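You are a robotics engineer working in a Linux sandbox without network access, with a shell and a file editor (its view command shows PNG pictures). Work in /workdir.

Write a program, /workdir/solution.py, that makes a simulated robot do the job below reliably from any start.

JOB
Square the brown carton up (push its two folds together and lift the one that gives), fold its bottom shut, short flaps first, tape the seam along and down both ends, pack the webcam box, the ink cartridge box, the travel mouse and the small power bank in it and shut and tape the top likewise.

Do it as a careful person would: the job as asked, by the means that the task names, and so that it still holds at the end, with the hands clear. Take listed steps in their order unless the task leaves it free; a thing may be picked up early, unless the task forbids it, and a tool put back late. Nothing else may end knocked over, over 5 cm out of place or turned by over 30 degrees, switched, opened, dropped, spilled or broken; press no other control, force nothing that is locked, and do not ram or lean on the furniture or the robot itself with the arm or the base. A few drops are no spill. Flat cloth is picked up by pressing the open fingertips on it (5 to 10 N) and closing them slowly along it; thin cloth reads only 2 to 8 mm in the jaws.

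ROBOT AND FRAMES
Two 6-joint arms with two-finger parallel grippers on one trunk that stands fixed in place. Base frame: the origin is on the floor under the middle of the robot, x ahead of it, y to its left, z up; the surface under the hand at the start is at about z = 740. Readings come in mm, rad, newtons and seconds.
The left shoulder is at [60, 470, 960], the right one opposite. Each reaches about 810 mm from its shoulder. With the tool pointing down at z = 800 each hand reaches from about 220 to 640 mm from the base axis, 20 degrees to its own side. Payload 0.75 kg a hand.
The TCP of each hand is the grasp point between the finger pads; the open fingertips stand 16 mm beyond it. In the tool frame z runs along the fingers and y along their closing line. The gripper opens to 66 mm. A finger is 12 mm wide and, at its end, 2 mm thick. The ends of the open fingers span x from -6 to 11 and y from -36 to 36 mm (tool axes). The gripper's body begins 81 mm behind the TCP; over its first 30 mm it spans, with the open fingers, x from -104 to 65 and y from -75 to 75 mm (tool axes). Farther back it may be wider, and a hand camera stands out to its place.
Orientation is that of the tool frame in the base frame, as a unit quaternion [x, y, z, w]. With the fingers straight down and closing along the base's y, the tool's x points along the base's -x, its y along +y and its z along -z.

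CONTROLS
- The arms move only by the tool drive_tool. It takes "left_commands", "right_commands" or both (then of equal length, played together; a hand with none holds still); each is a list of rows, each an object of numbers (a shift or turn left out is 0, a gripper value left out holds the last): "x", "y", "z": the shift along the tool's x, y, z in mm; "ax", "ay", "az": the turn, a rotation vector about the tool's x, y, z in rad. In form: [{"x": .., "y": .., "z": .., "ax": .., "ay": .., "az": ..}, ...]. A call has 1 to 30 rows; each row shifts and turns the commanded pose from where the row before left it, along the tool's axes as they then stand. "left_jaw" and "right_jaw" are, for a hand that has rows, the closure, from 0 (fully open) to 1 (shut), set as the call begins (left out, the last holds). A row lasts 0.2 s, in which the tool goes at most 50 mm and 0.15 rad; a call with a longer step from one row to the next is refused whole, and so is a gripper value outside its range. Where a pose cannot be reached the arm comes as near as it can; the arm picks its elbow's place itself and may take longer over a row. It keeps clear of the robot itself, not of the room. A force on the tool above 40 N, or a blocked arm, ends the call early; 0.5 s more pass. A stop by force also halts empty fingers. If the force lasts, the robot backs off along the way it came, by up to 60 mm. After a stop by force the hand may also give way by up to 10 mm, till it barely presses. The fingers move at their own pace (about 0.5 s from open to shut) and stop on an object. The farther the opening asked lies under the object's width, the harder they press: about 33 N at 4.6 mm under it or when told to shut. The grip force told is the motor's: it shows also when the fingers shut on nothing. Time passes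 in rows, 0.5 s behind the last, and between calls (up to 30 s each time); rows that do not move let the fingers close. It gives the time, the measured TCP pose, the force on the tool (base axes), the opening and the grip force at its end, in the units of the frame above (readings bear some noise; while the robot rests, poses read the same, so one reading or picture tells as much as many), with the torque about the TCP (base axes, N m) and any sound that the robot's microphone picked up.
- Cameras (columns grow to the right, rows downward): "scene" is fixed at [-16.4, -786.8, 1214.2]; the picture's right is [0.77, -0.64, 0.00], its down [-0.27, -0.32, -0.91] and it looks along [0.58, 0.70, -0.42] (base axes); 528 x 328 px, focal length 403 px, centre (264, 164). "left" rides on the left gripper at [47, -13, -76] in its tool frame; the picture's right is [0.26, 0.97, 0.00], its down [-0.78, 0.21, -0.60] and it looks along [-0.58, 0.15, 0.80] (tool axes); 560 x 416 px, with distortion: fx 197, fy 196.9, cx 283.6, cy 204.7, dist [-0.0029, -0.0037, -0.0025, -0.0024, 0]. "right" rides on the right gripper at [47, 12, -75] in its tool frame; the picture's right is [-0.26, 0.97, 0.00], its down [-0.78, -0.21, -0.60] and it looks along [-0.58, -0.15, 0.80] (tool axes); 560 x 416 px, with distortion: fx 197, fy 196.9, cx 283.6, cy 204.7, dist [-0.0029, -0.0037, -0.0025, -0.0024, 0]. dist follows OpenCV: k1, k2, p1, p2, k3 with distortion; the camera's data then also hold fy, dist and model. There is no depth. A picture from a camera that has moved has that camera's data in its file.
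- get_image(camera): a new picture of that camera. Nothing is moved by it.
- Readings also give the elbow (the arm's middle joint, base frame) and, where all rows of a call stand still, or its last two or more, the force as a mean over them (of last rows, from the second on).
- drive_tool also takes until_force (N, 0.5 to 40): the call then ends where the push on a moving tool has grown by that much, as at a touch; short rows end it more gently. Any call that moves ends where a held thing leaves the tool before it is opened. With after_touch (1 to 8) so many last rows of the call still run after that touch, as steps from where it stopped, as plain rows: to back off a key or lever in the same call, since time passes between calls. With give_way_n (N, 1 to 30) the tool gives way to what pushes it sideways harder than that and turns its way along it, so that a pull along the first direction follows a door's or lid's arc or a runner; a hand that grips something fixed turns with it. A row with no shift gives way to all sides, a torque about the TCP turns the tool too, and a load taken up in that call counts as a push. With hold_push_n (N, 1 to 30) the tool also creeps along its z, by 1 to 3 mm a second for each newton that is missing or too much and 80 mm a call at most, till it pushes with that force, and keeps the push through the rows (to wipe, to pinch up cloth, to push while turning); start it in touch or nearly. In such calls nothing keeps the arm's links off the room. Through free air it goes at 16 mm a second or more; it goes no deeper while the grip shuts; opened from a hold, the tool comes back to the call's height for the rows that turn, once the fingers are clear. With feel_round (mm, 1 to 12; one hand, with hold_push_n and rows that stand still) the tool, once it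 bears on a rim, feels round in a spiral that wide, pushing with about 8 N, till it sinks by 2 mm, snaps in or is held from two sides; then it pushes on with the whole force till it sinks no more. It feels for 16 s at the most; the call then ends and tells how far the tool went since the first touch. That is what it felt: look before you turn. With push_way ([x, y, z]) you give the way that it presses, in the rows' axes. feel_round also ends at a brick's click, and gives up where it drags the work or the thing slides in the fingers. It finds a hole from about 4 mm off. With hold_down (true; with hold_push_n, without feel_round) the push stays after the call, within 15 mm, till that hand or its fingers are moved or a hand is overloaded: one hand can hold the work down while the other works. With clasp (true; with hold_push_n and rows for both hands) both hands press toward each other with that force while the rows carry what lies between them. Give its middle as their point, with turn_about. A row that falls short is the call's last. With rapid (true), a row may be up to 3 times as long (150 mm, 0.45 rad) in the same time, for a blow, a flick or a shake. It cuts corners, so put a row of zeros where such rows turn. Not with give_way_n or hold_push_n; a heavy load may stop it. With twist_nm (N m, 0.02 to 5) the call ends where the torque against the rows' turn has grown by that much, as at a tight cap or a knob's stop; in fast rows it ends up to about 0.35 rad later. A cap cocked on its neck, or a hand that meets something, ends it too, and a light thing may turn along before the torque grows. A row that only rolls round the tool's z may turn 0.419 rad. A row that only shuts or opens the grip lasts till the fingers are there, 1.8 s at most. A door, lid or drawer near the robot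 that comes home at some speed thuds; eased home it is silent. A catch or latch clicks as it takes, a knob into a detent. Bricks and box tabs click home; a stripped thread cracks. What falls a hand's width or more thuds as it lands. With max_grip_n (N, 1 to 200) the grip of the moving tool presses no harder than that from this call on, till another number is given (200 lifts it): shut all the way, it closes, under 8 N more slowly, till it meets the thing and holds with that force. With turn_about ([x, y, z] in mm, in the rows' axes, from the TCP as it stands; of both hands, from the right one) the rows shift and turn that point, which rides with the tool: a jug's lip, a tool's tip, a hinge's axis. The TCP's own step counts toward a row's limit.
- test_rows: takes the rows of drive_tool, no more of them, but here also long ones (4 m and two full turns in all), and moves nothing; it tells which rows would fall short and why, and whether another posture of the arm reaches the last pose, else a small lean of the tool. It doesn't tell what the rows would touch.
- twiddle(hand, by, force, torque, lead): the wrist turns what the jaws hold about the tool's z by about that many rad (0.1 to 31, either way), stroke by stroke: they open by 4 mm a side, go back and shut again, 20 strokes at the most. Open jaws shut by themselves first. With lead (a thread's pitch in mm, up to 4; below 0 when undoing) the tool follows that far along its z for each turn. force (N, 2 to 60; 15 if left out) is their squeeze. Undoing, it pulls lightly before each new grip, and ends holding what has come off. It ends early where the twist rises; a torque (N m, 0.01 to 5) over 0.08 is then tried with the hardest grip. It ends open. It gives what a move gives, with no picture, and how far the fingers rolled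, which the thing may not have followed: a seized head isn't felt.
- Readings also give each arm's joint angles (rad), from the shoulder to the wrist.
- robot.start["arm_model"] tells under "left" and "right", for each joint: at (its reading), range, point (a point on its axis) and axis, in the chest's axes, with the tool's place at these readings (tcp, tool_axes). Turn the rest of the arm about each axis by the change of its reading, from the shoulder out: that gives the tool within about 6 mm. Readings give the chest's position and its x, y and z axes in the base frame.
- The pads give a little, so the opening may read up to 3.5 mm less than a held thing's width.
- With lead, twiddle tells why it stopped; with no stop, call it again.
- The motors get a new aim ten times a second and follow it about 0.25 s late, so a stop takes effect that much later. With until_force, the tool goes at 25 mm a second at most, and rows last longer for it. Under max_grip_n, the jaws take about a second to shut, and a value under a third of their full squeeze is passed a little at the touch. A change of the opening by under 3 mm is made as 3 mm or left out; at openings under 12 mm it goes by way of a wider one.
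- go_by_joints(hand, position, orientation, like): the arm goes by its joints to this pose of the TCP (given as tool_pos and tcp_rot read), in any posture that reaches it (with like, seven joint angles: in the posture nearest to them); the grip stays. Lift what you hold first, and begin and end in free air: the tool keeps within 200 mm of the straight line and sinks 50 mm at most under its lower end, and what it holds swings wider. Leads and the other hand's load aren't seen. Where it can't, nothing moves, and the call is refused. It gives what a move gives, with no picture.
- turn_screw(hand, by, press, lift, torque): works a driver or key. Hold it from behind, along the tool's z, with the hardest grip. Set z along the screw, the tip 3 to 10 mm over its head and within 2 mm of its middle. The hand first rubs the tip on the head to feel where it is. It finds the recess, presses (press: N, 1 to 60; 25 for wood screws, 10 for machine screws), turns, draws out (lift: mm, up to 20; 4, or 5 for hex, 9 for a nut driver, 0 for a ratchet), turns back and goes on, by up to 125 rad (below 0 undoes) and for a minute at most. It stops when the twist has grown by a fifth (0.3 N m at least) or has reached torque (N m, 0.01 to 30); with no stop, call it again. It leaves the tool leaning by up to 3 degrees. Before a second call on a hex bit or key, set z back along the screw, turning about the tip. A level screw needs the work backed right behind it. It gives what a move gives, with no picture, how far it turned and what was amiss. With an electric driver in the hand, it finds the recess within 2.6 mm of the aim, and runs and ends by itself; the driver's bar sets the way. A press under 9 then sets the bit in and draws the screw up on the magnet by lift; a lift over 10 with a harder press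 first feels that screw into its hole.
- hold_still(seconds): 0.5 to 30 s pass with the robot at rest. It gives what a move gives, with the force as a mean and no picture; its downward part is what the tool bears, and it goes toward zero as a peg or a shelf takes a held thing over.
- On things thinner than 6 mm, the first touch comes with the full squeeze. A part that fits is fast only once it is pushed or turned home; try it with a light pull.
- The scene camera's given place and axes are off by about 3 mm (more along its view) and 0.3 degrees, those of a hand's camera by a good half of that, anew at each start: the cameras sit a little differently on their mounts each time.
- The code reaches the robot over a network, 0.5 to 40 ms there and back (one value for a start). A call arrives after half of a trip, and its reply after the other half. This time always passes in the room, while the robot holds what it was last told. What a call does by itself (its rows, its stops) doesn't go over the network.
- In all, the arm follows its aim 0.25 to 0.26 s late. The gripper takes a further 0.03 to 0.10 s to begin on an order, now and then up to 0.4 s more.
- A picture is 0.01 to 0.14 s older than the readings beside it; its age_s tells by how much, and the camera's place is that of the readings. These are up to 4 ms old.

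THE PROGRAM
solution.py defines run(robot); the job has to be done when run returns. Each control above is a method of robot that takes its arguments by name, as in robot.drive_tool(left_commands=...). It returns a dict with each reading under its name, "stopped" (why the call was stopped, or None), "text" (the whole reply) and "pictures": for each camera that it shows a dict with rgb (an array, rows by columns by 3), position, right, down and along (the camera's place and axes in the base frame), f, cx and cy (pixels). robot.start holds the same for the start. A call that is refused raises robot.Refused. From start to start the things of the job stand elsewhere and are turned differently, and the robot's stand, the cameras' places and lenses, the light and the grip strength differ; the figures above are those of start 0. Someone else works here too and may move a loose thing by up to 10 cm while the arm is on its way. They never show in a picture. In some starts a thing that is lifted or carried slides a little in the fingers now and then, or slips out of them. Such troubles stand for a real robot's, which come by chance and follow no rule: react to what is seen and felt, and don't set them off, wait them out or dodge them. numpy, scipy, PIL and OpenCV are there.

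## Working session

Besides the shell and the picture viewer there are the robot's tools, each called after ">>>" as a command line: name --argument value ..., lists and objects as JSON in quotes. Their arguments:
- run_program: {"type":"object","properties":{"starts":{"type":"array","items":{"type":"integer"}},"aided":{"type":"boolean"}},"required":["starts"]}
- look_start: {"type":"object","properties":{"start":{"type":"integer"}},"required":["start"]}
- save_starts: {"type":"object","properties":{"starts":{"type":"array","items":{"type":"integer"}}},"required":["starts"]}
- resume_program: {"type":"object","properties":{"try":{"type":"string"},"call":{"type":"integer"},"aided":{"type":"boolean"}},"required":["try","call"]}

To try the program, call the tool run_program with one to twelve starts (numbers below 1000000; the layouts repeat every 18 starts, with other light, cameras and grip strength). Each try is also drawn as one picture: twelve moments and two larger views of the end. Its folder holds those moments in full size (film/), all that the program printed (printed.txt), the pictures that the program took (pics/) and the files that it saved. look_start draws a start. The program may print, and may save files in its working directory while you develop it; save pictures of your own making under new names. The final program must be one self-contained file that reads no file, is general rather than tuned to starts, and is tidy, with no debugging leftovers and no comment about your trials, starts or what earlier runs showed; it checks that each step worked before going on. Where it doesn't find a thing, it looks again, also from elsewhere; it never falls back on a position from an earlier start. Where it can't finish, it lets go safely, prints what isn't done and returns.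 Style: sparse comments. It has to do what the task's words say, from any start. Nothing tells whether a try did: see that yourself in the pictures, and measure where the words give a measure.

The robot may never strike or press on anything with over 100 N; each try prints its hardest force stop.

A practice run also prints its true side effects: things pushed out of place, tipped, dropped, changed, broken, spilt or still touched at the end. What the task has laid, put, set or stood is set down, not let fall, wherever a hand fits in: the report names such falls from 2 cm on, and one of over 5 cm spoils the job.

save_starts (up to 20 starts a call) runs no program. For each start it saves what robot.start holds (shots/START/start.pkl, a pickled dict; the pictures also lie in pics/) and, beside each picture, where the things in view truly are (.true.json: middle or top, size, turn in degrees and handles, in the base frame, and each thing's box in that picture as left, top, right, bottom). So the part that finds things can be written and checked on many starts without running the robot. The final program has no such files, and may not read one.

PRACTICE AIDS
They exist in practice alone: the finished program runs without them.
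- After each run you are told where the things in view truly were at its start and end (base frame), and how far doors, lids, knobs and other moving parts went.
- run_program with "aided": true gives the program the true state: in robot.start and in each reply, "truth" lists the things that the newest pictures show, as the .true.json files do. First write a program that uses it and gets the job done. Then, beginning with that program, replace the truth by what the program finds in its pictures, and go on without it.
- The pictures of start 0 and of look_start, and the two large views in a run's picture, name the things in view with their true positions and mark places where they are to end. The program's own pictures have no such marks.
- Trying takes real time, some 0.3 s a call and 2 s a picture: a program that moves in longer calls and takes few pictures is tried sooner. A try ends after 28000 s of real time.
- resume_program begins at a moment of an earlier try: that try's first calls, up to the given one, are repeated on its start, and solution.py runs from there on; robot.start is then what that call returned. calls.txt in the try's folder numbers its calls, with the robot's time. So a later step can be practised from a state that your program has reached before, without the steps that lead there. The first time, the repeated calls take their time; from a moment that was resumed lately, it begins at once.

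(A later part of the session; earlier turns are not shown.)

View /workdir/v/a.png

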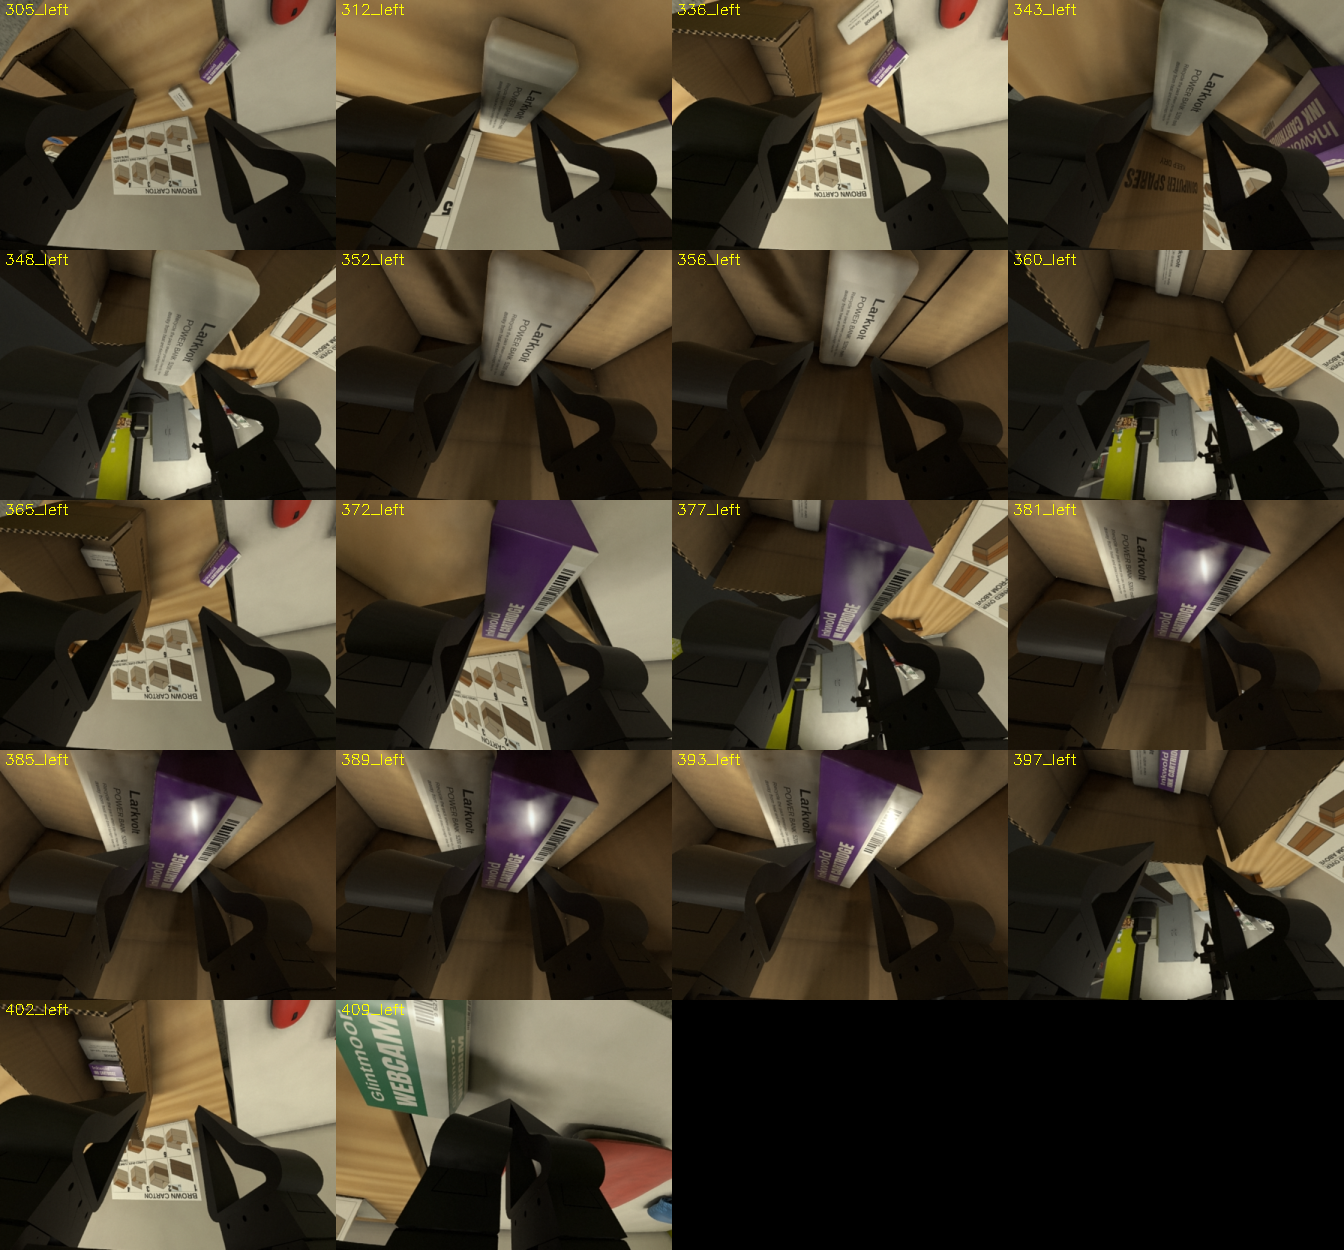

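```bash
cd /workdir; wc dev/*.py
```

```text
   11    27   585 dev/dry.py
    9    12   484 dev/e1.py
    8    21   469 dev/enh.py
   14    45   890 dev/fitk.py
  130   501  7330 dev/lib0.py
   13    42   720 dev/mont.py
   11    41   758 dev/plot.py
  264   632 16461 dev/steps.py
   22    69  1448 dev/vis.py
  482  1390 29145 total
```

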